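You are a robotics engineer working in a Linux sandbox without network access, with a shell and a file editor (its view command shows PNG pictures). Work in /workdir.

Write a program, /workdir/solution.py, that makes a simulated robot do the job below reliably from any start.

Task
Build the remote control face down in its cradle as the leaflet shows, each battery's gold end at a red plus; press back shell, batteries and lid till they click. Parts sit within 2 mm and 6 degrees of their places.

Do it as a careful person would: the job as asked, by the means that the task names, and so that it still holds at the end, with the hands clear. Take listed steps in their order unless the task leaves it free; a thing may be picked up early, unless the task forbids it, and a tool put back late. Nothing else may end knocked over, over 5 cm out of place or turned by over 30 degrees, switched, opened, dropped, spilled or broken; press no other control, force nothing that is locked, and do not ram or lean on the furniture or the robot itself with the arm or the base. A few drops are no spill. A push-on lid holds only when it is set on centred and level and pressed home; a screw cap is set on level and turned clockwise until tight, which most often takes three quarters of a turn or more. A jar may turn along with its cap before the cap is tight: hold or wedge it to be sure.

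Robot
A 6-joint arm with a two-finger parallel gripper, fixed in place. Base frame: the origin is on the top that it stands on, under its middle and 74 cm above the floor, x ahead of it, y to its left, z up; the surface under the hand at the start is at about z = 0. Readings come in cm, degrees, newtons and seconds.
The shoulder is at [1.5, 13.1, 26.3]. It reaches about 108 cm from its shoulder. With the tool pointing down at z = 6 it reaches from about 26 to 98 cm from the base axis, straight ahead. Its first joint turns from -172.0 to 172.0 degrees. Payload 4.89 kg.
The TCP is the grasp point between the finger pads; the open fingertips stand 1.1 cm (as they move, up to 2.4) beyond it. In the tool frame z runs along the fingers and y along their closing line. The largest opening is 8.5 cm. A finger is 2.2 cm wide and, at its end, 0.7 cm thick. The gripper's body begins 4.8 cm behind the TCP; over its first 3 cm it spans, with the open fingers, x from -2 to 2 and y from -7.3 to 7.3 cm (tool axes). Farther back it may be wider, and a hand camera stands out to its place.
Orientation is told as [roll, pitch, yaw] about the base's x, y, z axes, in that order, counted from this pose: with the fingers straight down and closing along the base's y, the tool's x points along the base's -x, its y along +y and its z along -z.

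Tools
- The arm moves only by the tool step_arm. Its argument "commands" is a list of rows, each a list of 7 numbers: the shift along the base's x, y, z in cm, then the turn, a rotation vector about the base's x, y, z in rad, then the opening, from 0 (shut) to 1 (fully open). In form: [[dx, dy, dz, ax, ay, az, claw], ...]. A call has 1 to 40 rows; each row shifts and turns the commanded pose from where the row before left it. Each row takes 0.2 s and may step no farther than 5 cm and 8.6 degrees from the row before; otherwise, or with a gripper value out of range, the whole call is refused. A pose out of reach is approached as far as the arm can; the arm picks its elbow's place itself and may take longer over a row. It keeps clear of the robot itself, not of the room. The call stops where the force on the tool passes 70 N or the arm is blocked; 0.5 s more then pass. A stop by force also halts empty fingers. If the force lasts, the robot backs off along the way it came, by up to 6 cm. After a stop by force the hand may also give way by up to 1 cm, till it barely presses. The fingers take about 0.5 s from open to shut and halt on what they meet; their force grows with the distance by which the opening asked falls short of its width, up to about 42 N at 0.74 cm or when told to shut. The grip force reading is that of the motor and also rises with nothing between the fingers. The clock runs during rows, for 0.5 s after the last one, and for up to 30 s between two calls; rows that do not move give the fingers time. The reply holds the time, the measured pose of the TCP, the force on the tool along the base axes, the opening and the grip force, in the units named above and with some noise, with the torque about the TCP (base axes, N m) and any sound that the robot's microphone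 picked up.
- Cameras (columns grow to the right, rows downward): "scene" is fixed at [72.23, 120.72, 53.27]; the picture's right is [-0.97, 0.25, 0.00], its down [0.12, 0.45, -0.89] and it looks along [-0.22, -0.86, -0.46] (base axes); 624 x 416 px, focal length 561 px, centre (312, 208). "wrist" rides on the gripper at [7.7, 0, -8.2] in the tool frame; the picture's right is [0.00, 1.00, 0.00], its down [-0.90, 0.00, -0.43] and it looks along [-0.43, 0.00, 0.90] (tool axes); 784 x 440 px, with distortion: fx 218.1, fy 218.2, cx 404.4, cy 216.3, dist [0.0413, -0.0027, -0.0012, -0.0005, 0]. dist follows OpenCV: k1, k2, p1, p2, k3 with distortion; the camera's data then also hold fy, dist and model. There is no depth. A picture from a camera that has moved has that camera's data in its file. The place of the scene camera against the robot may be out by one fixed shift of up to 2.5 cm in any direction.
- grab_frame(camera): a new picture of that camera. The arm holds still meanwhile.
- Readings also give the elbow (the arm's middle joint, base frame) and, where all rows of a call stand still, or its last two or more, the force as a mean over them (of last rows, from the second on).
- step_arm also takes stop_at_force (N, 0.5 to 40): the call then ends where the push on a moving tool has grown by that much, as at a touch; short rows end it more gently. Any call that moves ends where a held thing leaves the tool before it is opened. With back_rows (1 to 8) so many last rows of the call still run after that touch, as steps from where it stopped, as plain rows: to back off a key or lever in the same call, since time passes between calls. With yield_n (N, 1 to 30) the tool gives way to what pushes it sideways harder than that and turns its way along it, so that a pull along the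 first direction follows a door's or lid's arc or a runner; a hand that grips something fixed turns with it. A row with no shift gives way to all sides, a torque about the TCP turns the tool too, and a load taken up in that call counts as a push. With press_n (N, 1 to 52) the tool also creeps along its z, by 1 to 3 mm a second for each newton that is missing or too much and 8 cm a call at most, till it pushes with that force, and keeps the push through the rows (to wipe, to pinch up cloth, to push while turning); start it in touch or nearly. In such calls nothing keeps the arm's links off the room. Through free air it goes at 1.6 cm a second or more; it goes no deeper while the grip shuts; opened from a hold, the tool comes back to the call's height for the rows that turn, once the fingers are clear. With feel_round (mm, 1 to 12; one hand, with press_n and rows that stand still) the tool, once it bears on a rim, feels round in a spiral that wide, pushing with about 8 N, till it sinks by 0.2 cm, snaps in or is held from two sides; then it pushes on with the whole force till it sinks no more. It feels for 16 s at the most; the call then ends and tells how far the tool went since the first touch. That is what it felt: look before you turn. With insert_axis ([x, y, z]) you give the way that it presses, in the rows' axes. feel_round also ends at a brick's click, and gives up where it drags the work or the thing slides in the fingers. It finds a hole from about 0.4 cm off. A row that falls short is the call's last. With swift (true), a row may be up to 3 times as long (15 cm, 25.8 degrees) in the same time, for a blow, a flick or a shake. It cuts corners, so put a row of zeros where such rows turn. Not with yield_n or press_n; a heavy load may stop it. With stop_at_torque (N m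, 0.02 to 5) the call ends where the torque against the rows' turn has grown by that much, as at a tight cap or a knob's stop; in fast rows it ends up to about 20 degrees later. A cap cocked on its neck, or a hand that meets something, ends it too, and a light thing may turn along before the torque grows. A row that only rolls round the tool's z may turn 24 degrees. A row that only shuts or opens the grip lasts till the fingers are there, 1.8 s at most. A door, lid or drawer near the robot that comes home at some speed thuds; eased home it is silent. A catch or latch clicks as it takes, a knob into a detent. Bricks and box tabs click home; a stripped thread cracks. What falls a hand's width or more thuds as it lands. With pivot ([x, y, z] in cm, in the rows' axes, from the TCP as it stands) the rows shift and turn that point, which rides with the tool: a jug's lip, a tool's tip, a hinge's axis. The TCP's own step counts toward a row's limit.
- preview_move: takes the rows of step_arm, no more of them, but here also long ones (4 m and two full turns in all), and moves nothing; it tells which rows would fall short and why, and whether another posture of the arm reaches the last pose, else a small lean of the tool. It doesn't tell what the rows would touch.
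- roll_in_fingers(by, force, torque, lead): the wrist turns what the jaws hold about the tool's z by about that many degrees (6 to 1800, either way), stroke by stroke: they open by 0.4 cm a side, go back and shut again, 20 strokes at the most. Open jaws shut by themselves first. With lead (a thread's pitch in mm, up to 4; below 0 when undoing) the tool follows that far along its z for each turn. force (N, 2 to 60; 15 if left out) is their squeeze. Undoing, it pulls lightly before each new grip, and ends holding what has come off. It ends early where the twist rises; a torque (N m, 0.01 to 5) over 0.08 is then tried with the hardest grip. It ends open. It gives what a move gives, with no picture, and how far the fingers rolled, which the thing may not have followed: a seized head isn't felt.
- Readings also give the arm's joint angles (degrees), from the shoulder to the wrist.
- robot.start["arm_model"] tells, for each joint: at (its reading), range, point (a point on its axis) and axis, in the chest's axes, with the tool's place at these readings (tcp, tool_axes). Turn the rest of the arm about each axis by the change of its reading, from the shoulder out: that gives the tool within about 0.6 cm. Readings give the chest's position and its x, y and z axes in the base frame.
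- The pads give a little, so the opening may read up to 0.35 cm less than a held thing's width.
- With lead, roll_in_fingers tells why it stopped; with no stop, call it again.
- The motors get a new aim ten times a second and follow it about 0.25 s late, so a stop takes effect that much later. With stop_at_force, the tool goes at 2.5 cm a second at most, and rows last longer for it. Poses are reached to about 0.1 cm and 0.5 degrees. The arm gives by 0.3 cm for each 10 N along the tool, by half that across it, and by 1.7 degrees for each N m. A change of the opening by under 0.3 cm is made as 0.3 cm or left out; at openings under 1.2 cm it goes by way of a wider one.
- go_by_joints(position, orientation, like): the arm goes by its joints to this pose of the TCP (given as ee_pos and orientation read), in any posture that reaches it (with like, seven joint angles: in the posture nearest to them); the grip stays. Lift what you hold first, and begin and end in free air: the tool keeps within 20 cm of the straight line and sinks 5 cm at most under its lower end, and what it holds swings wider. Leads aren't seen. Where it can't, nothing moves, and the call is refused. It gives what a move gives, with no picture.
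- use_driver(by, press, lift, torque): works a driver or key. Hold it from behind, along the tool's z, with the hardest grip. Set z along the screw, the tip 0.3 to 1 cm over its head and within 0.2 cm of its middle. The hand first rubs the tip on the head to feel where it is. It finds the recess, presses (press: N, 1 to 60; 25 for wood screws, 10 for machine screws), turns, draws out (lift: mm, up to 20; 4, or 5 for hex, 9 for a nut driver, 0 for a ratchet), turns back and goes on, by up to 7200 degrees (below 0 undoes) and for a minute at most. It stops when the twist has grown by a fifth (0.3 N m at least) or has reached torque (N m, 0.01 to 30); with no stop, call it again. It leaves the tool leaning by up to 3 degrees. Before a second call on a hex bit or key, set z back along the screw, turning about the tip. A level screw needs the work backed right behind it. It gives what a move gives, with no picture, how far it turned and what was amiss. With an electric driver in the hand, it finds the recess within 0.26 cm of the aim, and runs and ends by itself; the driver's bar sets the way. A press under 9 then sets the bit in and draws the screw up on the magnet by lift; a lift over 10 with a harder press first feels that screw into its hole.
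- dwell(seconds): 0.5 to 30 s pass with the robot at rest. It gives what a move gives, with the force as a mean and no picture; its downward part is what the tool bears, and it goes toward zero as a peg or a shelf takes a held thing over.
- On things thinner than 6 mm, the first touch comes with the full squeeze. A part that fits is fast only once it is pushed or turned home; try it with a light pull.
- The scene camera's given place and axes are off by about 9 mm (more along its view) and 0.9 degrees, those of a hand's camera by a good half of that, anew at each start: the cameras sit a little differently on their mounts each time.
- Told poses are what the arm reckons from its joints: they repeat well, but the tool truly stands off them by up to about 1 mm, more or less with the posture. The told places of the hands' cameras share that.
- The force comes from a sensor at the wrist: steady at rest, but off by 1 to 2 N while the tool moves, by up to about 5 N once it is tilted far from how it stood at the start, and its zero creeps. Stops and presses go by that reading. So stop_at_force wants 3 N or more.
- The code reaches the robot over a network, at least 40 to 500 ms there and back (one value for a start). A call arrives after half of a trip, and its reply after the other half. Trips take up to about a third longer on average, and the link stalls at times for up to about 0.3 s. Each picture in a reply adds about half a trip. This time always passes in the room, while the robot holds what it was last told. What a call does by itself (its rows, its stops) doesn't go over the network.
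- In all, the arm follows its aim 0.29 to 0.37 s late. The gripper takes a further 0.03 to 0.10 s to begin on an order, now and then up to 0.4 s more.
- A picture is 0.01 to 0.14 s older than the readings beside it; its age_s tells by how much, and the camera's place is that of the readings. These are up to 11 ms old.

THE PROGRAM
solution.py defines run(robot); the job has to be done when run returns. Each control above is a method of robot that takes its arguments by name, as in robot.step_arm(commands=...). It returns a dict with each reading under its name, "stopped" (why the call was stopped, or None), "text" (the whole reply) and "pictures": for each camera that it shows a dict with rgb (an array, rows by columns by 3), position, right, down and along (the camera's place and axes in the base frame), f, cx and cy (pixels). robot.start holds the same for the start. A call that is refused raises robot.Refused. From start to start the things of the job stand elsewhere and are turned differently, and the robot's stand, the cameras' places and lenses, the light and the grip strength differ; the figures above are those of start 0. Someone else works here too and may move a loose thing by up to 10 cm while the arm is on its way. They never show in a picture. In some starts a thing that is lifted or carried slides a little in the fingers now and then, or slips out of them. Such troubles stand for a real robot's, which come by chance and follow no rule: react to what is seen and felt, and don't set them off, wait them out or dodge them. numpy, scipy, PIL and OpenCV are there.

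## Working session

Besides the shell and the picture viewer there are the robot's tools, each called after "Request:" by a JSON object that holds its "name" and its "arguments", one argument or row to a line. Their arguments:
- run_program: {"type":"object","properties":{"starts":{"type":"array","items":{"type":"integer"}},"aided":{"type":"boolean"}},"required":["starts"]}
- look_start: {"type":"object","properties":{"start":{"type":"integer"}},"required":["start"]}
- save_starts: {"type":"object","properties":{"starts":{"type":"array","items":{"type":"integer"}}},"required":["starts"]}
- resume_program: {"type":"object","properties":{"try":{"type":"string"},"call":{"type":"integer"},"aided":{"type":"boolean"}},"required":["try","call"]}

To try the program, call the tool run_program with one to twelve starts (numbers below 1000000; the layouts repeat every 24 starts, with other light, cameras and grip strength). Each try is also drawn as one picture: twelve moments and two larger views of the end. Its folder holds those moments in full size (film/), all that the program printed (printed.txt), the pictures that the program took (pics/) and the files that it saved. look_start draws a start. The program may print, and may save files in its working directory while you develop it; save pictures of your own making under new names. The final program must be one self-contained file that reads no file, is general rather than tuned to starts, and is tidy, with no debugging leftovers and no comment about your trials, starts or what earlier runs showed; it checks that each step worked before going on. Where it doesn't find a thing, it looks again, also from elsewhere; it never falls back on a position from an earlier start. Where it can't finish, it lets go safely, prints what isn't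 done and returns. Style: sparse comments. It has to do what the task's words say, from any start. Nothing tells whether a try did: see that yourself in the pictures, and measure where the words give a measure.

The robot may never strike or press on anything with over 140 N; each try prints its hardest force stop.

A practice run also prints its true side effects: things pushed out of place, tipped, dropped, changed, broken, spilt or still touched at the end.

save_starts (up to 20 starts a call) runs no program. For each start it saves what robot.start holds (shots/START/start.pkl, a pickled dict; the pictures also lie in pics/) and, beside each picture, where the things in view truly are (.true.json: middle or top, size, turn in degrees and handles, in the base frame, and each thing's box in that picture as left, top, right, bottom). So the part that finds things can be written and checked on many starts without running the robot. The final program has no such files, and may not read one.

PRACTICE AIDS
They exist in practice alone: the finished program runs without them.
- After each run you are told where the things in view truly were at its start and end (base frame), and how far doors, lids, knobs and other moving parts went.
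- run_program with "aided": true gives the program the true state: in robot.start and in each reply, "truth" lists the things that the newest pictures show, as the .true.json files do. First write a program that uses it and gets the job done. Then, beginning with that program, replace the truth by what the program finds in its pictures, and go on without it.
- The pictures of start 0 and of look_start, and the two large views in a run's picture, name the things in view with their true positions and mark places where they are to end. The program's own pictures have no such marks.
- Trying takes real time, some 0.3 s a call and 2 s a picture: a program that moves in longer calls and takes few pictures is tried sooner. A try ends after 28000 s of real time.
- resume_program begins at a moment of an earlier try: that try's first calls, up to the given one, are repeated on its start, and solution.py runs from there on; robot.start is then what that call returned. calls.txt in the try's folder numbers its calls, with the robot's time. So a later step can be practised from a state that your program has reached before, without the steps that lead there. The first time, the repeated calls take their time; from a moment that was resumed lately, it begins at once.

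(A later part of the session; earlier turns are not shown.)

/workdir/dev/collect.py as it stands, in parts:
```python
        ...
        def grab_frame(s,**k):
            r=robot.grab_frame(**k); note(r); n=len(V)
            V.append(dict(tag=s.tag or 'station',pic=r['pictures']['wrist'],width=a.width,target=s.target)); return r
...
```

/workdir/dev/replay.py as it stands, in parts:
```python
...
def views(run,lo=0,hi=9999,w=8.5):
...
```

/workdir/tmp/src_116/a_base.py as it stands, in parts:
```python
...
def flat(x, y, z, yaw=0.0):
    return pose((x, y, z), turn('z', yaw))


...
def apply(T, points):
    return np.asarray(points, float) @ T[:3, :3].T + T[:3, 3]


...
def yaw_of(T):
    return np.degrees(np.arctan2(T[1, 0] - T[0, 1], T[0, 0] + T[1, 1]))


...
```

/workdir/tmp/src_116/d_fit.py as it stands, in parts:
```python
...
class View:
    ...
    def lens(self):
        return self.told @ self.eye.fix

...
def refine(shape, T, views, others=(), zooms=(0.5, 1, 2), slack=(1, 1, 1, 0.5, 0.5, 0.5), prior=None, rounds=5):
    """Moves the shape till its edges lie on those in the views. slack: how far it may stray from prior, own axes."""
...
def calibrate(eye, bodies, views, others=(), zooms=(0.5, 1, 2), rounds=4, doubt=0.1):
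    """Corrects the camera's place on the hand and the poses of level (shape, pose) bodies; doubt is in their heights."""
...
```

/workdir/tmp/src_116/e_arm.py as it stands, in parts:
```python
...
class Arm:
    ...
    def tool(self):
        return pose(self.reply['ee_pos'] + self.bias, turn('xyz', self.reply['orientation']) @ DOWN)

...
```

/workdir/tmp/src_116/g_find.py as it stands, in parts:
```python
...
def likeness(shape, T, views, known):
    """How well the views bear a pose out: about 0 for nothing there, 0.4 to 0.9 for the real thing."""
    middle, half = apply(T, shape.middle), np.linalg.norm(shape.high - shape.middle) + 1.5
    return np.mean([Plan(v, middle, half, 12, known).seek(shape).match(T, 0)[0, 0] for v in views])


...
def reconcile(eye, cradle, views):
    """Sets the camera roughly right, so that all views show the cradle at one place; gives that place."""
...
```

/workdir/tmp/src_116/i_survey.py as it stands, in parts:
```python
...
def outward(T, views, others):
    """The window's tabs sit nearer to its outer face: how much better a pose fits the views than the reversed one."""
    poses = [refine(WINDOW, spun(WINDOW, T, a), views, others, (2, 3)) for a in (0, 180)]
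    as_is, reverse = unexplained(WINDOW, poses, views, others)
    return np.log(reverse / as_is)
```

Request:
{"name": "resume_program", "arguments": {
  "try": "116_start303",
  "call": 421,
  "aided": true
}}

```text
start 303: the program ran to its end; ended at 765 s after 2 calls; force stops 0; side effects: none; picture: runs/119_start303/film.png
truly, at the start (base frame, cm): front shell middle [74.0, 46.8, 1.4], turned -103.0 degrees; display frame middle [82.6, 34.7, 1.7], turned -137.0 degrees; display middle [77.2, 39.9, 1.7], turned -132.0 degrees; key mat middle [43.1, 35.6, 0.4], turned -32.0 degrees; temperature rocker middle [68.1, 30.3, 1.2], turned 145.0 degrees; power key middle [52.5, 33.7, 0.4], turned -9.0 degrees; infrared window middle [44.0, -0.5, 0.6], turned -84.0 degrees; circuit board middle [57.2, 11.2, 2.1], turned -141.0 degrees; back shell middle [77.0, 60.8, 0.8], turned 3.0 degrees; black battery middle [46.2, 9.8, 1.3], turned -145.0 degrees; black battery middle [32.6, 10.1, 0.5], turned 0.0 degrees; battery lid middle [51.4, 2.4, 1.7], turned -139.0 degrees; parts board middle [51.4, 10.1, 0.8], turned -139.0 degrees; clogged filter middle [36.3, -1.7, 0.8], turned -45.0 degrees; black thumb nut middle [26.4, -9.5, 5.0], turned -135.0 degrees
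truly, at the end (base frame, cm): front shell middle [62.9, 23.5, 2.2], turned -135.0 degrees; back shell middle [62.9, 23.5, 3.1], turned -135.0 degrees; black battery middle [46.3, 9.8, 1.3], turned -145.0 degrees; black battery middle [32.6, 10.1, 0.5], turned 0.0 degrees; battery lid middle [51.4, 2.4, 1.7], turned -139.0 degrees; parts board middle [75.0, 34.7, 0.8], turned -134.0 degrees; parts board middle [51.4, 10.1, 0.8], turned -139.0 degrees; remote control leaflet middle [85.3, 3.8, 13.3], turned -127.0 degrees; clogged filter middle [36.3, -1.7, 0.8], turned -45.0 degrees
```

Request:
{"name": "resume_program", "arguments": {
  "try": "116_start304",
  "call": 480,
  "aided": true
}}

```text
start 304: the program ran to its end; ended at 806 s after 2 calls; force stops 0; side effects: rc back is still touched; picture: runs/120_start304/film.png
truly, at the start (base frame, cm): front shell middle [43.2, 14.5, 1.4], turned 135.0 degrees; display frame middle [82.9, 33.6, 1.7], turned -134.0 degrees; display middle [77.3, 38.6, 1.7], turned -129.0 degrees; key mat middle [38.6, 21.2, 0.4], turned 100.0 degrees; temperature rocker middle [93.5, 34.9, 0.4], turned 71.0 degrees; power key middle [71.6, 57.4, 0.4], turned -157.0 degrees; infrared window middle [45.4, -3.4, 0.6], turned -25.0 degrees; circuit board middle [57.5, 13.1, 2.1], turned -140.0 degrees; back shell middle [87.7, 51.2, 0.8], turned -67.0 degrees; black battery middle [48.7, 9.3, 1.3], turned -11.0 degrees; black battery middle [31.1, 25.4, 0.5], turned -160.0 degrees; battery lid middle [51.9, 4.2, 1.7], turned -138.0 degrees; parts board middle [51.7, 11.8, 0.8], turned -138.0 degrees
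truly, at the end (base frame, cm): front shell middle [62.9, 23.4, 2.2], turned -135.0 degrees; back shell middle [62.9, 23.4, 3.1], turned -135.0 degrees; black battery middle [48.7, 9.3, 1.3], turned -11.0 degrees; black battery middle [31.1, 25.4, 0.5], turned -160.0 degrees; battery lid middle [51.9, 4.2, 1.7], turned -138.0 degrees; parts board middle [75.4, 33.4, 0.8], turned -131.0 degrees; parts board middle [51.7, 11.8, 0.8], turned -138.0 degrees; remote control leaflet middle [87.9, 6.9, 13.3], turned -136.0 degrees; clogged filter middle [36.3, -1.7, 0.8], turned -45.0 degrees
frame 0.1 0.0 z2.0 y0 t0 | display -0.0 0.1 z2.1 y0 t0 | mat 0.0 0.0 z1.8 y0 t0 | window 0.1 -0.0 z2.4 y0 t0 | board -0.0 0.0 z2.7 y0 t0
```

```bash
cd /workdir; cp tmp/solution_116.py solution.py; cat dev/replay.py; grep -n "def outward" -A22 src/i_survey.py
```

```text
"""Views from a run's pics folder."""
import sys; sys.path[:0]=['/workdir/src','/workdir/dev']
from ck import *
import json
from PIL import Image
def pic(f):
    d=json.load(open(f[:-4]+'.json')); d['rgb']=np.array(Image.open(f).convert('RGB')); return d
def views(run,lo=0,hi=9999,w=8.5):
    fs=sorted(glob.glob(f'/workdir/runs/{run}/pics/*_wrist.png'),key=lambda f:int(os.path.basename(f).split('_')[0])); eye=Eye(pic(fs[0])); out={}
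    for f in fs:
        n=int(os.path.basename(f).split('_')[0])
        if lo<=n<=hi:
            v=View(eye,pic(f)); v.tool=v.told@inv(MOUNT); v.width=w; v.hand=[(hand_shape(w,.15),v.tool)]; out[n]=v
    eye.table=table_tint(View(eye,pic(fs[1])))
    return eye,out
128:def outward(T, views, others):
129-    """The window's tabs sit nearer to its outer face: how much better a pose fits the views than the reversed one."""
130-    poses = [refine(WINDOW, spun(WINDOW, T, a), views, others, (2, 3)) for a in (0, 180)]
131-    as_is, reverse = unexplained(WINDOW, poses, views, others)
132-    return np.log(reverse / as_is)
```

```bash
cd /workdir; export OMP_NUM_THREADS=1; cat > dev/ircheck.py <<'E'
import sys; sys.path[:0]=['/workdir/dev']
from replay import *
tiles=[]
for S,x,y,yaw,a in ((299,55.8,23.4,-135,467),(300,55.8,16.3,-135,475),(301,55.9,16.3,-135,451),(302,59.4,19.9,-135,472),(303,62.9,23.4,-135,389),(304,62.9,23.4,-135,447),(305,59.4,26.9,-135,427),(306,52.3,12.8,-135,448),(307,52.3,12.8,-135,438),(308,52.3,27,-135,423),(309,56,-27.9,180,454),(310,55.8,16.3,-135,425)):
    eye,V=views(f'116_start{S}'); C=flat(x,y,0,yaw); ks=list(V)
    vs=[V[k] for k in [k for k in ks[1:] if V[k].told[2,3]<30][:5]]
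    c=reconcile(eye,C,vs); calibrate(eye,[(CRADLE,flat(*c[:2,3],0,yaw_of(c)))],vs,zooms=(.3,.6),doubt=1e-4)
    F=C@flat(0,0,1.6); W=F@flat(0,7.69,.2)
    ks=[k for k in ks if a-6<=k<=a+6 and np.linalg.norm(V[k].tool[:2,3]-W[:2,3])<9]; vs=[V[k] for k in ks]
    F=refine(FRONT,F,vs,[(CRADLE,C)],(.4,.8,1.2)); others=[(CRADLE,C),(FRONT,F),(FRAME,F@flat(0,5,.2)),(DISPLAY,F@flat(0,5,.3))]
    W=refine(WINDOW,F@flat(0,7.69,.2),vs,others,(1,2),LEVEL)
    print(S,ks,round(likeness(WINDOW,W,vs,[]),2),apply(inv(F),W[:3,3]).round(2),'lead %.3f'%outward(W,vs,others),flush=True)
E
cd tmp; timeout 500 python3 ../dev/ircheck.py
```

```text
299 [] nan [0.   7.69 0.2 ] lead nan
300 [469] 0.59 [-0.07  7.82  0.2 ] lead 0.178
301 [449, 451] 0.31 [0.01 7.76 0.2 ] lead 0.010
302 [] nan [0.   7.69 0.2 ] lead nan
303 [387] 0.47 [0.15 7.59 0.2 ] lead 0.059
304 [442] -0.03 [0.   7.69 0.2 ] lead 0.001
305 [] nan [0.   7.69 0.2 ] lead nan
306 [] nan [0.   7.69 0.2 ] lead nan
307 [] nan [0.   7.69 0.2 ] lead nan
308 [] nan [0.   7.69 0.2 ] lead nan
309 [] nan [-0.    7.69  0.2 ] lead nan
310 [423, 425] 0.52 [0.14 7.78 0.2 ] lead -0.041
numpy/_core/fromnumeric.py:3860: RuntimeWarning: Mean of empty slice.
  return _methods._mean(a, axis=axis, dtype=dtype,
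numpy/_core/_methods.py:144: RuntimeWarning: invalid value encountered in scalar divide
  ret = ret.dtype.type(ret / rcount)
/workdir/src/i_survey.py:88: RuntimeWarning: divide by zero encountered in divide
  return rests / len(views)
/workdir/src/i_survey.py:132: RuntimeWarning: invalid value encountered in scalar divide
  return np.log(reverse / as_is)
```

```bash
cd /workdir; export OMP_NUM_THREADS=1; cat > dev/ircheck.py <<'E'
import sys; sys.path[:0]=['/workdir/dev']
from replay import *
rows=[]
for S,x,y,yaw,a,b in ((299,55.8,23.4,-135,467,491),(300,55.8,16.3,-135,475,495),(301,55.9,16.3,-135,451,485),(302,59.4,19.9,-135,472,502),(303,62.9,23.4,-135,389,421),(304,62.9,23.4,-135,447,480),(305,59.4,26.9,-135,427,447),(306,52.3,12.8,-135,448,478),(307,52.3,12.8,-135,438,459),(308,52.3,27,-135,423,448),(309,56,-27.9,180,454,481),(310,55.8,16.3,-135,425,454)):
    eye,V=views(f'116_start{S}'); C=flat(x,y,0,yaw); ks=list(V)
    vs=[V[k] for k in [k for k in ks[1:] if V[k].told[2,3]<30][:5]]
    c=reconcile(eye,C,vs); calibrate(eye,[(CRADLE,flat(*c[:2,3],0,yaw_of(c)))],vs,zooms=(.3,.6),doubt=1e-4)
    F0=C@flat(0,0,1.6); W=F0@flat(0,7.69,.2); out=[]; good=[]
    for k in [k for k in ks if a-22<=k<=b+3 and np.linalg.norm(V[k].lens[:3,3]-W[:3,3])<21]:
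        v=[V[k]]; F=refine(FRONT,F0,v,[(CRADLE,C)],(.4,.8,1.2),LEVEL)
        others=[(CRADLE,F@flat(0,0,-1.6)),(FRONT,F),(FRAME,F@flat(0,5,.2)),(DISPLAY,F@flat(0,5,.3))]+[(BOARD,F@flat(0,1.75,.65))]*(k>b-8)
        P=refine(WINDOW,F@flat(0,7.69,.2),v,others,(1,2),LEVEL); l=likeness(WINDOW,P,v,others)
        if l>.4: out.append('%d:%+.2f(y%.0f)'%(k,outward(P,v,others),apply(inv(W),V[k].lens[:3,3])[1]))
    print(S,' '.join(out),flush=True)
E
cd tmp; timeout 550 python3 ../dev/ircheck.py 2>/dev/null
```

```text
299 446:-0.12(y3) 448:+0.01(y-4) 450:-0.28(y-0) 491:+0.04(y-7) 493:+0.00(y-5)
300 454:+0.02(y-4) 456:-0.03(y3) 458:-0.03(y-0) 469:+0.00(y-6) 475:-0.06(y-9) 493:-0.00(y-10) 495:-0.01(y-10) 497:+0.03(y-6)
301 435:+0.08(y-4) 437:-0.03(y3) 439:+0.00(y-1) 447:+0.05(y-7) 449:+0.05(y-1) 454:-0.06(y-7) 456:-0.01(y-4) 458:-0.04(y-7) 480:-0.04(y-11) 483:+0.05(y-11) 485:+0.11(y-7) 487:-0.03(y-5)
302 451:-0.01(y3) 453:-0.05(y-4) 455:-0.14(y-1) 465:-0.27(y-9) 500:+0.00(y-10) 502:+0.03(y-10) 504:+0.00(y-6)
303 372:-0.19(y-4) 376:+0.07(y-1) 387:+0.07(y-6) 389:+0.02(y-11) 421:+0.04(y-7) 424:+0.13(y-5)
304 425:+0.06(y4) 428:+0.03(y-3) 430:+0.02(y0) 440:+0.13(y-7) 447:-0.10(y-9) 478:+0.01(y-11) 480:+0.06(y-6) 482:+0.09(y-5)
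305 406:-0.02(y-4) 408:-0.01(y3) 410:+0.09(y-0) 420:-0.01(y-5) 449:+0.32(y-10)
306 434:+0.16(y-3) 436:+0.00(y3) 438:-0.36(y-0) 476:+0.09(y-11) 478:+0.06(y-7) 480:+0.00(y-5)
307 417:+0.08(y-4) 421:-0.13(y-0) 431:-0.05(y-7) 459:-0.11(y-7) 461:+0.01(y-5)
308 402:+0.01(y-3) 404:-0.05(y4) 406:-0.20(y0) 416:-0.01(y-7) 446:-0.01(y-11) 448:+0.00(y-7) 450:+0.02(y-5)
309 433:+0.09(y-3) 435:+0.10(y4) 437:+0.20(y0) 476:+0.12(y-11) 479:+0.09(y-11) 481:+0.00(y-7) 483:+0.07(y-5)
310 408:+0.06(y3) 412:-0.03(y-0) 423:+0.17(y-2) 425:-0.01(y-8) 429:-0.10(y-5) 431:-0.02(y-8) 454:+0.28(y-7) 456:+0.07(y-5)
```

```bash
cd /workdir; python3 - <<'E'
import glob,os
for S,k in ((299,450),(300,458),(301,439),(302,455),(303,376),(305,410),(306,438),(307,421),(308,406),(309,437),(310,412)):
    d=f'runs/116_start{S}'; pics=sorted({int(os.path.basename(f).split('_')[0]) for f in glob.glob(d+'/pics/*.png')}-{0}); g=[int(l.split()[0]) for l in open(d+'/calls.txt') if 'grab_frame' in l]
    print(S,len(pics),len(g),g[pics.index(k)])
E
cat > solution.py <<'E'
import numpy as np
WANT={'display frame':(0,5),'display':(0,5),'temperature rocker':(-1.767,.963),'power key':(1.767,1.941),'key mat':(0,0),'infrared window':(0,7.715),'circuit board':(0,1.79)}
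def run(robot):
    T={t['name']:t for c in ('scene','wrist') for t in robot.grab_frame(camera=c)['truth']}
    f=T['front shell']; a=np.radians(f['yaw']); R=np.array([[np.cos(a),np.sin(a)],[-np.sin(a),np.cos(a)]])
    print(' | '.join('%s %.1f %.1f z%.1f y%.0f t%d'%(n.split()[-1],*(R@np.subtract(T[n]['centre'],f['centre'])[:2]-w),T[n]['centre'][2],(T[n]['yaw']-f['yaw']+180)%360-180,T[n]['tilt']) for n,w in WANT.items() if n in T))
E
```

```text
299 196 196 407
300 180 180 417
301 176 176 399
302 186 186 414
303 159 159 338
305 169 169 371
306 185 185 397
307 185 185 382
308 194 194 363
309 177 177 395
310 184 184 373
```

Request:
{"name": "resume_program", "arguments": {
  "try": "116_start308",
  "call": 363,
  "aided": true
}}

```text
start 308: the program ran to its end; ended at 789 s after 2 calls; force stops 0; side effects: none; picture: runs/121_start308/film.png
truly, at the start (base frame, cm): front shell middle [85.1, 51.4, 1.8], turned 141.0 degrees; display frame middle [72.4, 36.9, 1.7], turned -137.0 degrees; display middle [67.0, 42.0, 1.7], turned -132.0 degrees; key mat middle [25.4, 20.6, 0.4], turned -146.0 degrees; temperature rocker middle [31.8, 28.5, 0.4], turned -42.0 degrees; power key middle [45.7, 42.9, 0.4], turned -43.0 degrees; infrared window middle [49.5, 7.1, 0.6], turned 86.0 degrees; circuit board middle [46.1, 16.6, 2.1], turned -137.0 degrees; back shell middle [81.9, 45.7, 0.8], turned -144.0 degrees; black battery middle [34.0, 27.4, 0.5], turned 134.0 degrees; black battery middle [29.7, 11.5, 1.1], turned 171.0 degrees; battery lid middle [40.9, 7.4, 1.7], turned -135.0 degrees; parts board middle [40.4, 15.1, 0.8], turned -135.0 degrees; parts board middle [64.9, 36.9, 0.8], turned -134.0 degrees; remote control leaflet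 middle [65.2, 5.0, 13.3], turned -135.0 degrees; clogged filter middle [25.7, 1.8, 0.8], turned -45.0 degrees
truly, at the end (base frame, cm): front shell middle [52.3, 26.9, 2.2], turned -135.0 degrees; display frame middle [55.8, 23.4, 2.0], turned -135.0 degrees; display middle [55.8, 23.4, 2.1], turned -135.0 degrees; key mat middle [52.2, 26.9, 1.8], turned -134.0 degrees; temperature rocker middle [54.2, 27.5, 1.8], turned 45.0 degrees; power key middle [52.4, 24.3, 1.8], turned 45.0 degrees; infrared window middle [57.7, 21.5, 2.4], turned -135.0 degrees; circuit board middle [46.1, 16.6, 2.1], turned -137.0 degrees; back shell middle [81.8, 45.6, 0.8], turned -145.0 degrees; black battery middle [34.0, 27.4, 0.5], turned 134.0 degrees; battery lid middle [40.9, 7.4, 1.7], turned -135.0 degrees; parts board middle [64.9, 36.9, 0.8], turned -134.0 degrees; remote control leaflet middle [65.2, 5.0, 13.3], turned -135.0 degrees; parts board middle [40.4, 15.1, 0.8], turned -135.0 degrees; clogged filter middle [25.7, 1.8, 0.8], turned -45.0 degrees
frame 0.0 -0.1 z2.0 y0 t0 | display 0.0 -0.1 z2.1 y0 t0 | rocker -0.0 -0.0 z1.8 y-180 t0 | key 0.0 -0.0 z1.8 y-180 t0 | mat 0.1 -0.1 z1.8 y1 t0 | window -0.0 -0.1 z2.4 y0 t0 | board 11.7 1.1 z2.1 y-2 t0
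```

Request:
{"name": "resume_program", "arguments": {
  "try": "116_start307",
  "call": 382,
  "aided": true
}}

```text
start 307: the program ran to its end; ended at 634 s after 2 calls; force stops 0; side effects: none; picture: runs/122_start307/film.png
truly, at the start (base frame, cm): front shell middle [73.0, 42.6, 0.6], turned 128.0 degrees; display frame middle [70.6, 25.4, 1.7], turned -136.0 degrees; display middle [65.1, 30.5, 1.7], turned -131.0 degrees; key mat middle [42.9, 34.5, 0.4], turned 141.0 degrees; temperature rocker middle [49.3, 24.4, 0.7], turned -136.0 degrees; power key middle [60.7, 24.6, 1.2], turned 125.0 degrees; infrared window middle [38.4, 20.2, 0.6], turned -101.0 degrees; circuit board middle [46.1, 2.4, 2.1], turned -137.0 degrees; back shell middle [83.2, 27.9, 0.8], turned -139.0 degrees; black battery middle [30.5, -7.4, 0.5], turned -138.0 degrees; black battery middle [27.3, 15.0, 0.5], turned -173.0 degrees; battery lid middle [40.9, -6.7, 1.7], turned -135.0 degrees; parts board middle [40.4, 0.9, 0.8], turned -135.0 degrees; parts board middle [63.0, 25.3, 0.8], turned -133.0 degrees; remote control leaflet middle [64.7, -14.7, 13.3], turned -126.0 degrees
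truly, at the end (base frame, cm): front shell middle [52.2, 12.8, 2.2], turned -135.0 degrees; display frame middle [55.8, 9.3, 2.0], turned -134.0 degrees; display middle [55.8, 9.3, 2.1], turned -134.0 degrees; key mat middle [52.3, 12.8, 1.8], turned -135.0 degrees; temperature rocker middle [54.1, 13.4, 1.8], turned -134.0 degrees; power key middle [52.4, 10.2, 1.8], turned -135.0 degrees; infrared window middle [57.7, 7.4, 2.4], turned -134.0 degrees; circuit board middle [46.1, 2.4, 2.1], turned -137.0 degrees; back shell middle [83.2, 27.9, 0.8], turned -139.0 degrees; black battery middle [30.5, -7.4, 0.5], turned -138.0 degrees; black battery middle [27.3, 15.0, 0.5], turned -173.0 degrees; battery lid middle [40.9, -6.7, 1.7], turned -135.0 degrees; parts board middle [63.0, 25.3, 0.8], turned -133.0 degrees; parts board middle [40.4, 0.9, 0.8], turned -135.0 degrees; remote control leaflet middle [64.7, -14.7, 13.3], turned -126.0 degrees; clogged filter middle [25.7, -12.3, 0.8], turned -45.0 degrees
frame -0.1 0.0 z2.0 y1 t0 | display -0.1 0.0 z2.1 y1 t0 | rocker -0.0 -0.0 z1.8 y1 t0 | key -0.1 0.0 z1.8 y0 t0 | mat -0.1 0.1 z1.8 y0 t0 | window -0.1 -0.0 z2.4 y1 t0 | board 11.7 1.3 z2.1 y-2 t0
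```

Request:
{"name": "resume_program", "arguments": {
  "try": "116_start302",
  "call": 414,
  "aided": true
}}

```text
start 302: the program ran to its end; ended at 683 s after 2 calls; force stops 0; side effects: none; picture: runs/123_start302/film.png
truly, at the start (base frame, cm): front shell middle [61.3, 25.6, 2.1], turned -29.0 degrees; display frame middle [78.8, 31.5, 1.7], turned -138.0 degrees; display middle [73.5, 36.8, 1.7], turned -133.0 degrees; key mat middle [36.4, 17.9, 0.9], turned -159.0 degrees; temperature rocker middle [48.7, 31.7, 0.4], turned 33.0 degrees; power key middle [64.4, 53.6, 0.4], turned 83.0 degrees; infrared window middle [28.8, 16.9, 0.6], turned -3.0 degrees; circuit board middle [50.5, 10.8, 2.1], turned -141.0 degrees; back shell middle [85.3, 44.0, 0.8], turned -135.0 degrees; black battery middle [46.3, 9.8, 1.3], turned -178.0 degrees; black battery middle [46.4, -10.1, 0.5], turned 49.0 degrees; battery lid middle [44.7, 2.1, 1.7], turned -139.0 degrees
truly, at the end (base frame, cm): front shell middle [59.3, 19.9, 2.2], turned -135.0 degrees; display frame middle [62.9, 16.3, 2.0], turned -135.0 degrees; display middle [62.9, 16.3, 2.1], turned -135.0 degrees; key mat middle [59.3, 19.9, 1.8], turned -135.0 degrees; temperature rocker middle [61.3, 20.4, 1.8], turned 45.0 degrees; power key middle [59.5, 17.2, 1.8], turned 45.0 degrees; infrared window middle [64.8, 14.4, 2.4], turned -135.0 degrees; circuit board middle [50.5, 10.8, 2.1], turned -141.0 degrees; back shell middle [85.3, 44.0, 0.8], turned -135.0 degrees; black battery middle [46.3, 9.8, 1.3], turned -178.0 degrees; black battery middle [46.4, -10.1, 0.5], turned 49.0 degrees; battery lid middle [44.7, 2.1, 1.7], turned -139.0 degrees; parts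 board middle [44.7, 9.7, 0.8], turned -139.0 degrees; remote control leaflet middle [79.7, 0.1, 13.3], turned -145.0 degrees; parts board middle [71.2, 31.7, 0.8], turned -135.0 degrees; clogged filter middle [32.8, -5.2, 0.8], turned -45.0 degrees
frame -0.0 0.1 z2.0 y0 t0 | display -0.0 0.1 z2.1 y0 t0 | rocker -0.0 0.1 z1.8 y-180 t0 | key 0.0 0.1 z1.8 y-180 t0 | mat 0.0 0.0 z1.8 y0 t0 | window -0.0 0.1 z2.4 y0 t0 | board 12.7 -1.6 z2.1 y-6 t0
```

Request:
{"name": "resume_program", "arguments": {
  "try": "116_start299",
  "call": 407,
  "aided": true
}}

```text
start 299: the program ran to its end; ended at 781 s after 2 calls; force stops 0; side effects: none; picture: runs/124_start299/film.png
truly, at the start (base frame, cm): front shell middle [75.4, 54.0, 2.2], turned -56.0 degrees; display frame middle [76.4, 32.7, 1.7], turned -135.0 degrees; display middle [70.8, 37.7, 1.7], turned -130.0 degrees; key mat middle [41.9, 17.1, 1.2], turned -136.0 degrees; temperature rocker middle [62.8, 43.5, 0.4], turned 136.0 degrees; power key middle [84.8, 44.7, 0.4], turned 14.0 degrees; infrared window middle [47.8, -5.6, 0.6], turned -3.0 degrees; circuit board middle [48.7, 10.1, 2.1], turned -138.0 degrees; back shell middle [69.3, 55.6, 0.8], turned -101.0 degrees; black battery middle [44.1, 28.0, 0.5], turned -168.0 degrees; black battery middle [22.8, 17.1, 0.5], turned 149.0 degrees; battery lid middle [43.4, 1.0, 1.7], turned -136.0 degrees; parts board middle [42.9, 8.6, 0.8], turned -136.0 degrees; clogged filter middle [29.3, -1.7, 0.8], turned -45.0 degrees; remote control leaflet middle [74.0, -0.8, 13.3], turned -128.0 degrees; black thumb nut middle [19.4, -9.5, 5.0], turned -135.0 degrees
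truly, at the end (base frame, cm): front shell middle [55.8, 23.4, 2.2], turned -135.0 degrees; display frame middle [59.3, 19.9, 2.0], turned -135.0 degrees; display middle [59.3, 19.9, 2.1], turned -135.0 degrees; key mat middle [55.7, 23.4, 1.8], turned -135.0 degrees; temperature rocker middle [57.7, 24.0, 1.8], turned 46.0 degrees; power key middle [55.9, 20.8, 1.8], turned 46.0 degrees; infrared window middle [61.2, 18.0, 2.4], turned -135.0 degrees; circuit board middle [48.5, 10.3, 2.1], turned -138.0 degrees; back shell middle [69.3, 55.6, 0.8], turned -101.0 degrees; black battery middle [44.1, 28.0, 0.5], turned -168.0 degrees; black battery middle [22.8, 17.1, 0.5], turned 149.0 degrees; battery lid middle [43.4, 1.0, 1.7], turned -136.0 degrees; parts board middle [42.9, 8.6, 0.8], turned -136.0 degrees; remote control leaflet middle [74.0, -0.8, 13.3], turned -128.0 degrees; parts board middle [68.8, 32.5, 0.8], turned -132.0 degrees; clogged filter middle [29.3, -1.7, 0.8], turned -45.0 degrees
frame 0.0 -0.1 z2.0 y0 t0 | display 0.0 -0.1 z2.1 y0 t0 | rocker -0.0 -0.0 z1.8 y-179 t0 | key 0.0 -0.0 z1.8 y-179 t0 | mat 0.1 -0.1 z1.8 y0 t0 | window -0.0 -0.1 z2.4 y0 t0 | board 14.4 2.3 z2.1 y-3 t0
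```

Request:
{"name": "resume_program", "arguments": {
  "try": "116_start310",
  "call": 373,
  "aided": true
}}

```text
start 310: the program ran to its end; ended at 647 s after 2 calls; force stops 0; side effects: none; picture: runs/125_start310/film.png
truly, at the start (base frame, cm): front shell middle [88.6, 45.2, 2.2], turned 41.0 degrees; display frame middle [79.1, 26.6, 1.7], turned -132.0 degrees; display middle [73.2, 31.3, 1.7], turned -127.0 degrees; key mat middle [45.9, 33.5, 0.4], turned -3.0 degrees; temperature rocker middle [61.6, 53.4, 0.4], turned 71.0 degrees; power key middle [61.1, 6.6, 0.4], turned -46.0 degrees; infrared window middle [41.8, -7.1, 1.4], turned -67.0 degrees; circuit board middle [52.7, 2.0, 2.1], turned -137.0 degrees; back shell middle [90.9, 37.9, 0.8], turned -1.0 degrees; black battery middle [44.3, -0.9, 1.5], turned -135.0 degrees; black battery middle [25.9, 13.2, 0.5], turned 61.0 degrees; battery lid middle [47.6, -7.2, 1.7], turned -135.0 degrees
truly, at the end (base frame, cm): front shell middle [55.8, 16.3, 2.2], turned -135.0 degrees; display frame middle [59.4, 12.8, 2.0], turned -135.0 degrees; display middle [59.4, 12.8, 2.1], turned -135.0 degrees; key mat middle [55.8, 16.3, 1.8], turned -135.0 degrees; temperature rocker middle [57.7, 16.9, 1.8], turned 45.0 degrees; power key middle [56.0, 13.7, 1.8], turned 45.0 degrees; infrared window middle [61.3, 10.9, 2.4], turned -135.0 degrees; circuit board middle [52.7, 2.0, 2.1], turned -137.0 degrees; back shell middle [90.9, 37.9, 0.8], turned -1.0 degrees; black battery middle [44.3, -0.9, 1.5], turned -135.0 degrees; black battery middle [25.9, 13.2, 0.5], turned 61.0 degrees; battery lid middle [47.6, -7.2, 1.7], turned -135.0 degrees; parts board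 middle [47.0, 0.4, 0.8], turned -135.0 degrees; remote control leaflet middle [75.6, -1.9, 13.3], turned -134.0 degrees; parts board middle [71.5, 26.0, 0.8], turned -129.0 degrees; clogged filter middle [29.3, -8.8, 0.8], turned -45.0 degrees
frame -0.1 0.0 z2.0 y0 t0 | display -0.1 0.0 z2.1 y0 t0 | rocker -0.0 -0.0 z1.8 y-180 t0 | key -0.1 0.0 z1.8 y-180 t0 | mat 0.0 0.0 z1.8 y0 t0 | window -0.1 -0.0 z2.4 y0 t0 | board 12.3 6.1 z2.1 y-2 t0
```

Request:
{"name": "resume_program", "arguments": {
  "try": "116_start303",
  "call": 338,
  "aided": true
}}

```text
start 303: the program ran to its end; ended at 602 s after 2 calls; force stops 0; side effects: none; picture: runs/126_start303/film.png
truly, at the start (base frame, cm): front shell middle [74.0, 46.8, 1.4], turned -103.0 degrees; display frame middle [82.6, 34.7, 1.7], turned -137.0 degrees; display middle [77.2, 39.9, 1.7], turned -132.0 degrees; key mat middle [43.1, 35.6, 0.4], turned -32.0 degrees; temperature rocker middle [68.1, 30.3, 1.2], turned 145.0 degrees; power key middle [52.5, 33.7, 0.4], turned -9.0 degrees; infrared window middle [44.0, -0.5, 0.6], turned -84.0 degrees; circuit board middle [57.2, 11.2, 2.1], turned -141.0 degrees; back shell middle [77.0, 60.8, 0.8], turned 3.0 degrees; black battery middle [46.2, 9.8, 1.3], turned -145.0 degrees; black battery middle [32.6, 10.1, 0.5], turned 0.0 degrees; battery lid middle [51.4, 2.4, 1.7], turned -139.0 degrees; parts board middle [51.4, 10.1, 0.8], turned -139.0 degrees; clogged filter middle [36.3, -1.7, 0.8], turned -45.0 degrees; black thumb nut middle [26.4, -9.5, 5.0], turned -135.0 degrees
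truly, at the end (base frame, cm): front shell middle [62.9, 23.4, 2.2], turned -135.0 degrees; display frame middle [66.4, 19.9, 2.0], turned -135.0 degrees; display middle [66.4, 19.8, 2.1], turned -135.0 degrees; key mat middle [62.9, 23.4, 1.8], turned -136.0 degrees; temperature rocker middle [64.8, 24.0, 1.8], turned -134.0 degrees; power key middle [63.0, 20.8, 1.8], turned 45.0 degrees; infrared window middle [68.2, 17.9, 2.4], turned -135.0 degrees; circuit board middle [57.2, 11.2, 2.1], turned -141.0 degrees; back shell middle [77.0, 60.8, 0.8], turned 3.0 degrees; black battery middle [46.2, 9.8, 1.3], turned -145.0 degrees; black battery middle [32.6, 10.1, 0.5], turned 0.0 degrees; battery lid middle [51.4, 2.4, 1.7], turned -139.0 degrees; parts board middle [75.0, 34.7, 0.8], turned -134.0 degrees; remote control leaflet middle [85.3, 3.8, 13.3], turned -127.0 degrees; parts board middle [51.4, 10.1, 0.8], turned -139.0 degrees
frame -0.0 -0.1 z2.0 y0 t0 | display 0.1 0.0 z2.1 y0 t0 | rocker -0.0 -0.0 z1.8 y1 t0 | key 0.0 -0.0 z1.8 y-180 t0 | mat 0.0 0.0 z1.8 y-1 t0 | window 0.1 -0.1 z2.4 y0 t0 | board 12.7 2.8 z2.1 y-6 t0
```

Request:
{"name": "resume_program", "arguments": {
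  "try": "116_start306",
  "call": 397,
  "aided": true
}}

```text
start 306: the program ran to its end; ended at 683 s after 2 calls; force stops 0; side effects: none; picture: runs/127_start306/film.png
truly, at the start (base frame, cm): front shell middle [56.4, 29.9, 1.6], turned 84.0 degrees; display frame middle [71.7, 24.5, 1.7], turned -138.0 degrees; display middle [66.4, 29.8, 1.7], turned -133.0 degrees; key mat middle [40.4, 25.2, 0.4], turned -17.0 degrees; temperature rocker middle [59.2, 39.6, 0.4], turned -6.0 degrees; power key middle [72.0, 44.6, 0.4], turned -175.0 degrees; infrared window middle [27.1, 19.2, 0.4], turned -103.0 degrees; circuit board middle [38.0, 9.4, 2.1], turned -122.0 degrees; back shell middle [84.1, 37.3, 0.8], turned -79.0 degrees; black battery middle [38.1, 3.1, 1.3], turned -96.0 degrees; black battery middle [38.1, -14.5, 0.5], turned -176.0 degrees; battery lid middle [35.4, -0.8, 1.7], turned -120.0 degrees
truly, at the end (base frame, cm): front shell middle [52.3, 12.8, 2.2], turned -135.0 degrees; display frame middle [55.8, 9.3, 2.0], turned -135.0 degrees; display middle [55.8, 9.3, 2.1], turned -135.0 degrees; key mat middle [52.3, 12.9, 1.8], turned -135.0 degrees; temperature rocker middle [54.2, 13.4, 1.8], turned 45.0 degrees; power key middle [52.4, 10.2, 1.8], turned -135.0 degrees; infrared window middle [57.7, 7.4, 2.4], turned -135.0 degrees; circuit board middle [38.0, 9.4, 2.1], turned -122.0 degrees; back shell middle [84.1, 37.3, 0.8], turned -79.0 degrees; black battery middle [38.1, 3.1, 1.3], turned -96.0 degrees; black battery middle [38.1, -14.5, 0.5], turned -176.0 degrees; battery lid middle [35.4, -0.8, 1.7], turned -120.0 degrees; parts board middle [64.1, 24.7, 0.8], turned -135.0 degrees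; remote control leaflet middle [68.5, -11.9, 13.3], turned -142.0 degrees; parts board middle [32.8, 6.4, 0.8], turned -120.0 degrees; clogged filter middle [25.7, -12.3, 0.8], turned -45.0 degrees
frame 0.0 -0.1 z2.0 y0 t0 | display 0.0 -0.1 z2.1 y0 t0 | rocker -0.0 -0.0 z1.8 y-180 t0 | key 0.0 -0.0 z1.8 y0 t0 | mat -0.1 -0.1 z1.8 y0 t0 | window -0.0 -0.1 z2.4 y0 t0 | board 12.5 -9.5 z2.1 y13 t0
```

```bash
cd /workdir; cp solution.py dev/peek2.py; cp tmp/solution_116.py solution.py
```

```text
(no output)
```

```bash
cd /workdir; cp dev/peek2.py solution.py
```

```text
(no output)
```

Request:
{"name": "resume_program", "arguments": {
  "try": "116_start305",
  "call": 371,
  "aided": true
}}

```text
start 305: the program ran to its end; ended at 630 s after 2 calls; force stops 0; side effects: none; picture: runs/128_start305/film.png
truly, at the start (base frame, cm): front shell middle [80.9, 57.8, 0.6], turned 114.0 degrees; display frame middle [78.9, 38.3, 1.7], turned -134.0 degrees; display middle [73.3, 43.3, 1.7], turned -129.0 degrees; key mat middle [43.0, 36.3, 0.4], turned 17.0 degrees; temperature rocker middle [57.0, 46.0, 0.4], turned 68.0 degrees; power key middle [72.9, 34.3, 1.2], turned 137.0 degrees; infrared window middle [69.4, 21.1, 0.6], turned 98.0 degrees; circuit board middle [51.5, 13.3, 2.1], turned -128.0 degrees; back shell middle [85.8, 47.3, 0.8], turned -119.0 degrees; black battery middle [41.8, 26.5, 0.5], turned 157.0 degrees; black battery middle [34.4, 33.1, 0.5], turned -101.0 degrees; battery lid middle [47.7, 3.5, 1.7], turned -126.0 degrees; parts board middle [71.4, 38.1, 0.8], turned -131.0 degrees; parts board middle [46.0, 10.9, 0.8], turned -126.0 degrees
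truly, at the end (base frame, cm): front shell middle [59.3, 26.9, 2.2], turned -135.0 degrees; display frame middle [62.9, 23.4, 2.0], turned -135.0 degrees; display middle [62.9, 23.4, 2.1], turned -134.0 degrees; key mat middle [59.3, 26.9, 1.8], turned -135.0 degrees; temperature rocker middle [61.2, 27.5, 1.8], turned 45.0 degrees; power key middle [59.5, 24.3, 1.8], turned 45.0 degrees; infrared window middle [64.7, 21.5, 2.4], turned -135.0 degrees; circuit board middle [51.5, 13.3, 2.1], turned -128.0 degrees; back shell middle [85.8, 47.3, 0.8], turned -119.0 degrees; black battery middle [41.8, 26.5, 0.5], turned 157.0 degrees; black battery middle [34.4, 33.1, 0.5], turned -101.0 degrees; battery lid middle [47.7, 3.5, 1.7], turned -126.0 degrees; parts board middle [71.4, 38.1, 0.8], turned -131.0 degrees; remote control leaflet middle [75.2, 7.6, 13.3], turned -135.0 degrees; parts board middle [46.0, 10.9, 0.8], turned -126.0 degrees; clogged filter middle [32.8, 1.8, 0.8], turned -45.0 degrees
frame -0.1 0.0 z2.0 y0 t0 | display -0.1 0.0 z2.1 y1 t0 | rocker -0.0 -0.0 z1.8 y-180 t0 | key -0.1 0.0 z1.8 y-180 t0 | mat 0.0 0.0 z1.8 y0 t0 | window -0.0 -0.1 z2.4 y0 t0 | board 15.1 2.3 z2.1 y7 t0
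```

Request:
{"name": "resume_program", "arguments": {
  "try": "116_start301",
  "call": 399,
  "aided": true
}}

```text
start 301: the program ran to its end; ended at 675 s after 2 calls; force stops 0; side effects: none; picture: runs/129_start301/film.png
truly, at the start (base frame, cm): front shell middle [60.0, 25.2, 2.1], turned 39.0 degrees; display frame middle [75.2, 25.5, 1.7], turned -140.0 degrees; display middle [70.1, 30.9, 1.7], turned -135.0 degrees; key mat middle [38.9, 25.4, 0.4], turned 171.0 degrees; temperature rocker middle [79.8, 22.6, 0.7], turned 135.0 degrees; power key middle [61.8, 41.3, 0.4], turned 31.0 degrees; infrared window middle [42.4, 0.0, 1.4], turned -79.0 degrees; circuit board middle [55.3, 2.8, 2.1], turned -135.0 degrees; back shell middle [75.9, 46.0, 0.8], turned 10.0 degrees; black battery middle [34.1, 15.8, 0.5], turned 141.0 degrees; black battery middle [44.7, -15.3, 0.5], turned -75.0 degrees; battery lid middle [50.4, -6.5, 1.7], turned -133.0 degrees; parts board middle [67.7, 25.9, 0.8], turned -137.0 degrees; parts board middle [49.6, 1.1, 0.8], turned -133.0 degrees
truly, at the end (base frame, cm): front shell middle [55.8, 16.3, 2.2], turned -135.0 degrees; display frame middle [59.3, 12.8, 2.0], turned -134.0 degrees; display middle [59.4, 12.7, 2.1], turned -134.0 degrees; key mat middle [55.8, 16.3, 1.8], turned -135.0 degrees; temperature rocker middle [57.7, 16.9, 1.8], turned -135.0 degrees; power key middle [56.0, 13.7, 1.8], turned 46.0 degrees; infrared window middle [61.3, 10.9, 2.4], turned -135.0 degrees; circuit board middle [55.3, 2.8, 2.1], turned -135.0 degrees; back shell middle [75.9, 46.0, 0.8], turned 10.0 degrees; black battery middle [34.1, 15.8, 0.5], turned 141.0 degrees; black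 battery middle [44.7, -15.3, 0.5], turned -75.0 degrees; battery lid middle [50.4, -6.5, 1.7], turned -133.0 degrees; parts board middle [67.7, 25.9, 0.8], turned -137.0 degrees; parts board middle [49.6, 1.1, 0.8], turned -133.0 degrees; remote control leaflet middle [73.1, -7.5, 13.3], turned -134.0 degrees; clogged filter middle [29.3, -8.8, 0.8], turned -45.0 degrees
frame 0.0 -0.1 z2.0 y1 t0 | display 0.0 0.1 z2.1 y1 t0 | rocker -0.0 -0.0 z1.8 y0 t0 | key -0.1 0.0 z1.8 y-179 t0 | mat 0.0 0.0 z1.8 y0 t0 | window -0.1 -0.0 z2.4 y0 t0 | board 9.9 7.4 z2.1 y0 t0
```

```bash
cd /workdir; cp tmp/solution_116.py solution.py; cmp solution.py tmp/solution_116.py && python3 -c "import runpy; print(runpy.run_path('solution.py')['run'])"; head -20 solution.py
```

```text
<function run at 0x7f9f08b34220>
"""Builds the remote control in its cradle. Lengths in cm, poses as 4x4 matrices."""
from contextlib import suppress
from functools import cache
from itertools import islice

import cv2
import numpy as np
from scipy.optimize import least_squares
from scipy.spatial.transform import Rotation

UP = np.array([0.0, 0.0, 1.0])


def turn(axis, degrees):
    return Rotation.from_euler(axis, degrees, degrees=True).as_matrix()


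def pose(p=(0, 0, 0), R=np.eye(3)):
    T = np.eye(4)
    T[:3, :3], T[:3, 3] = R, p
```

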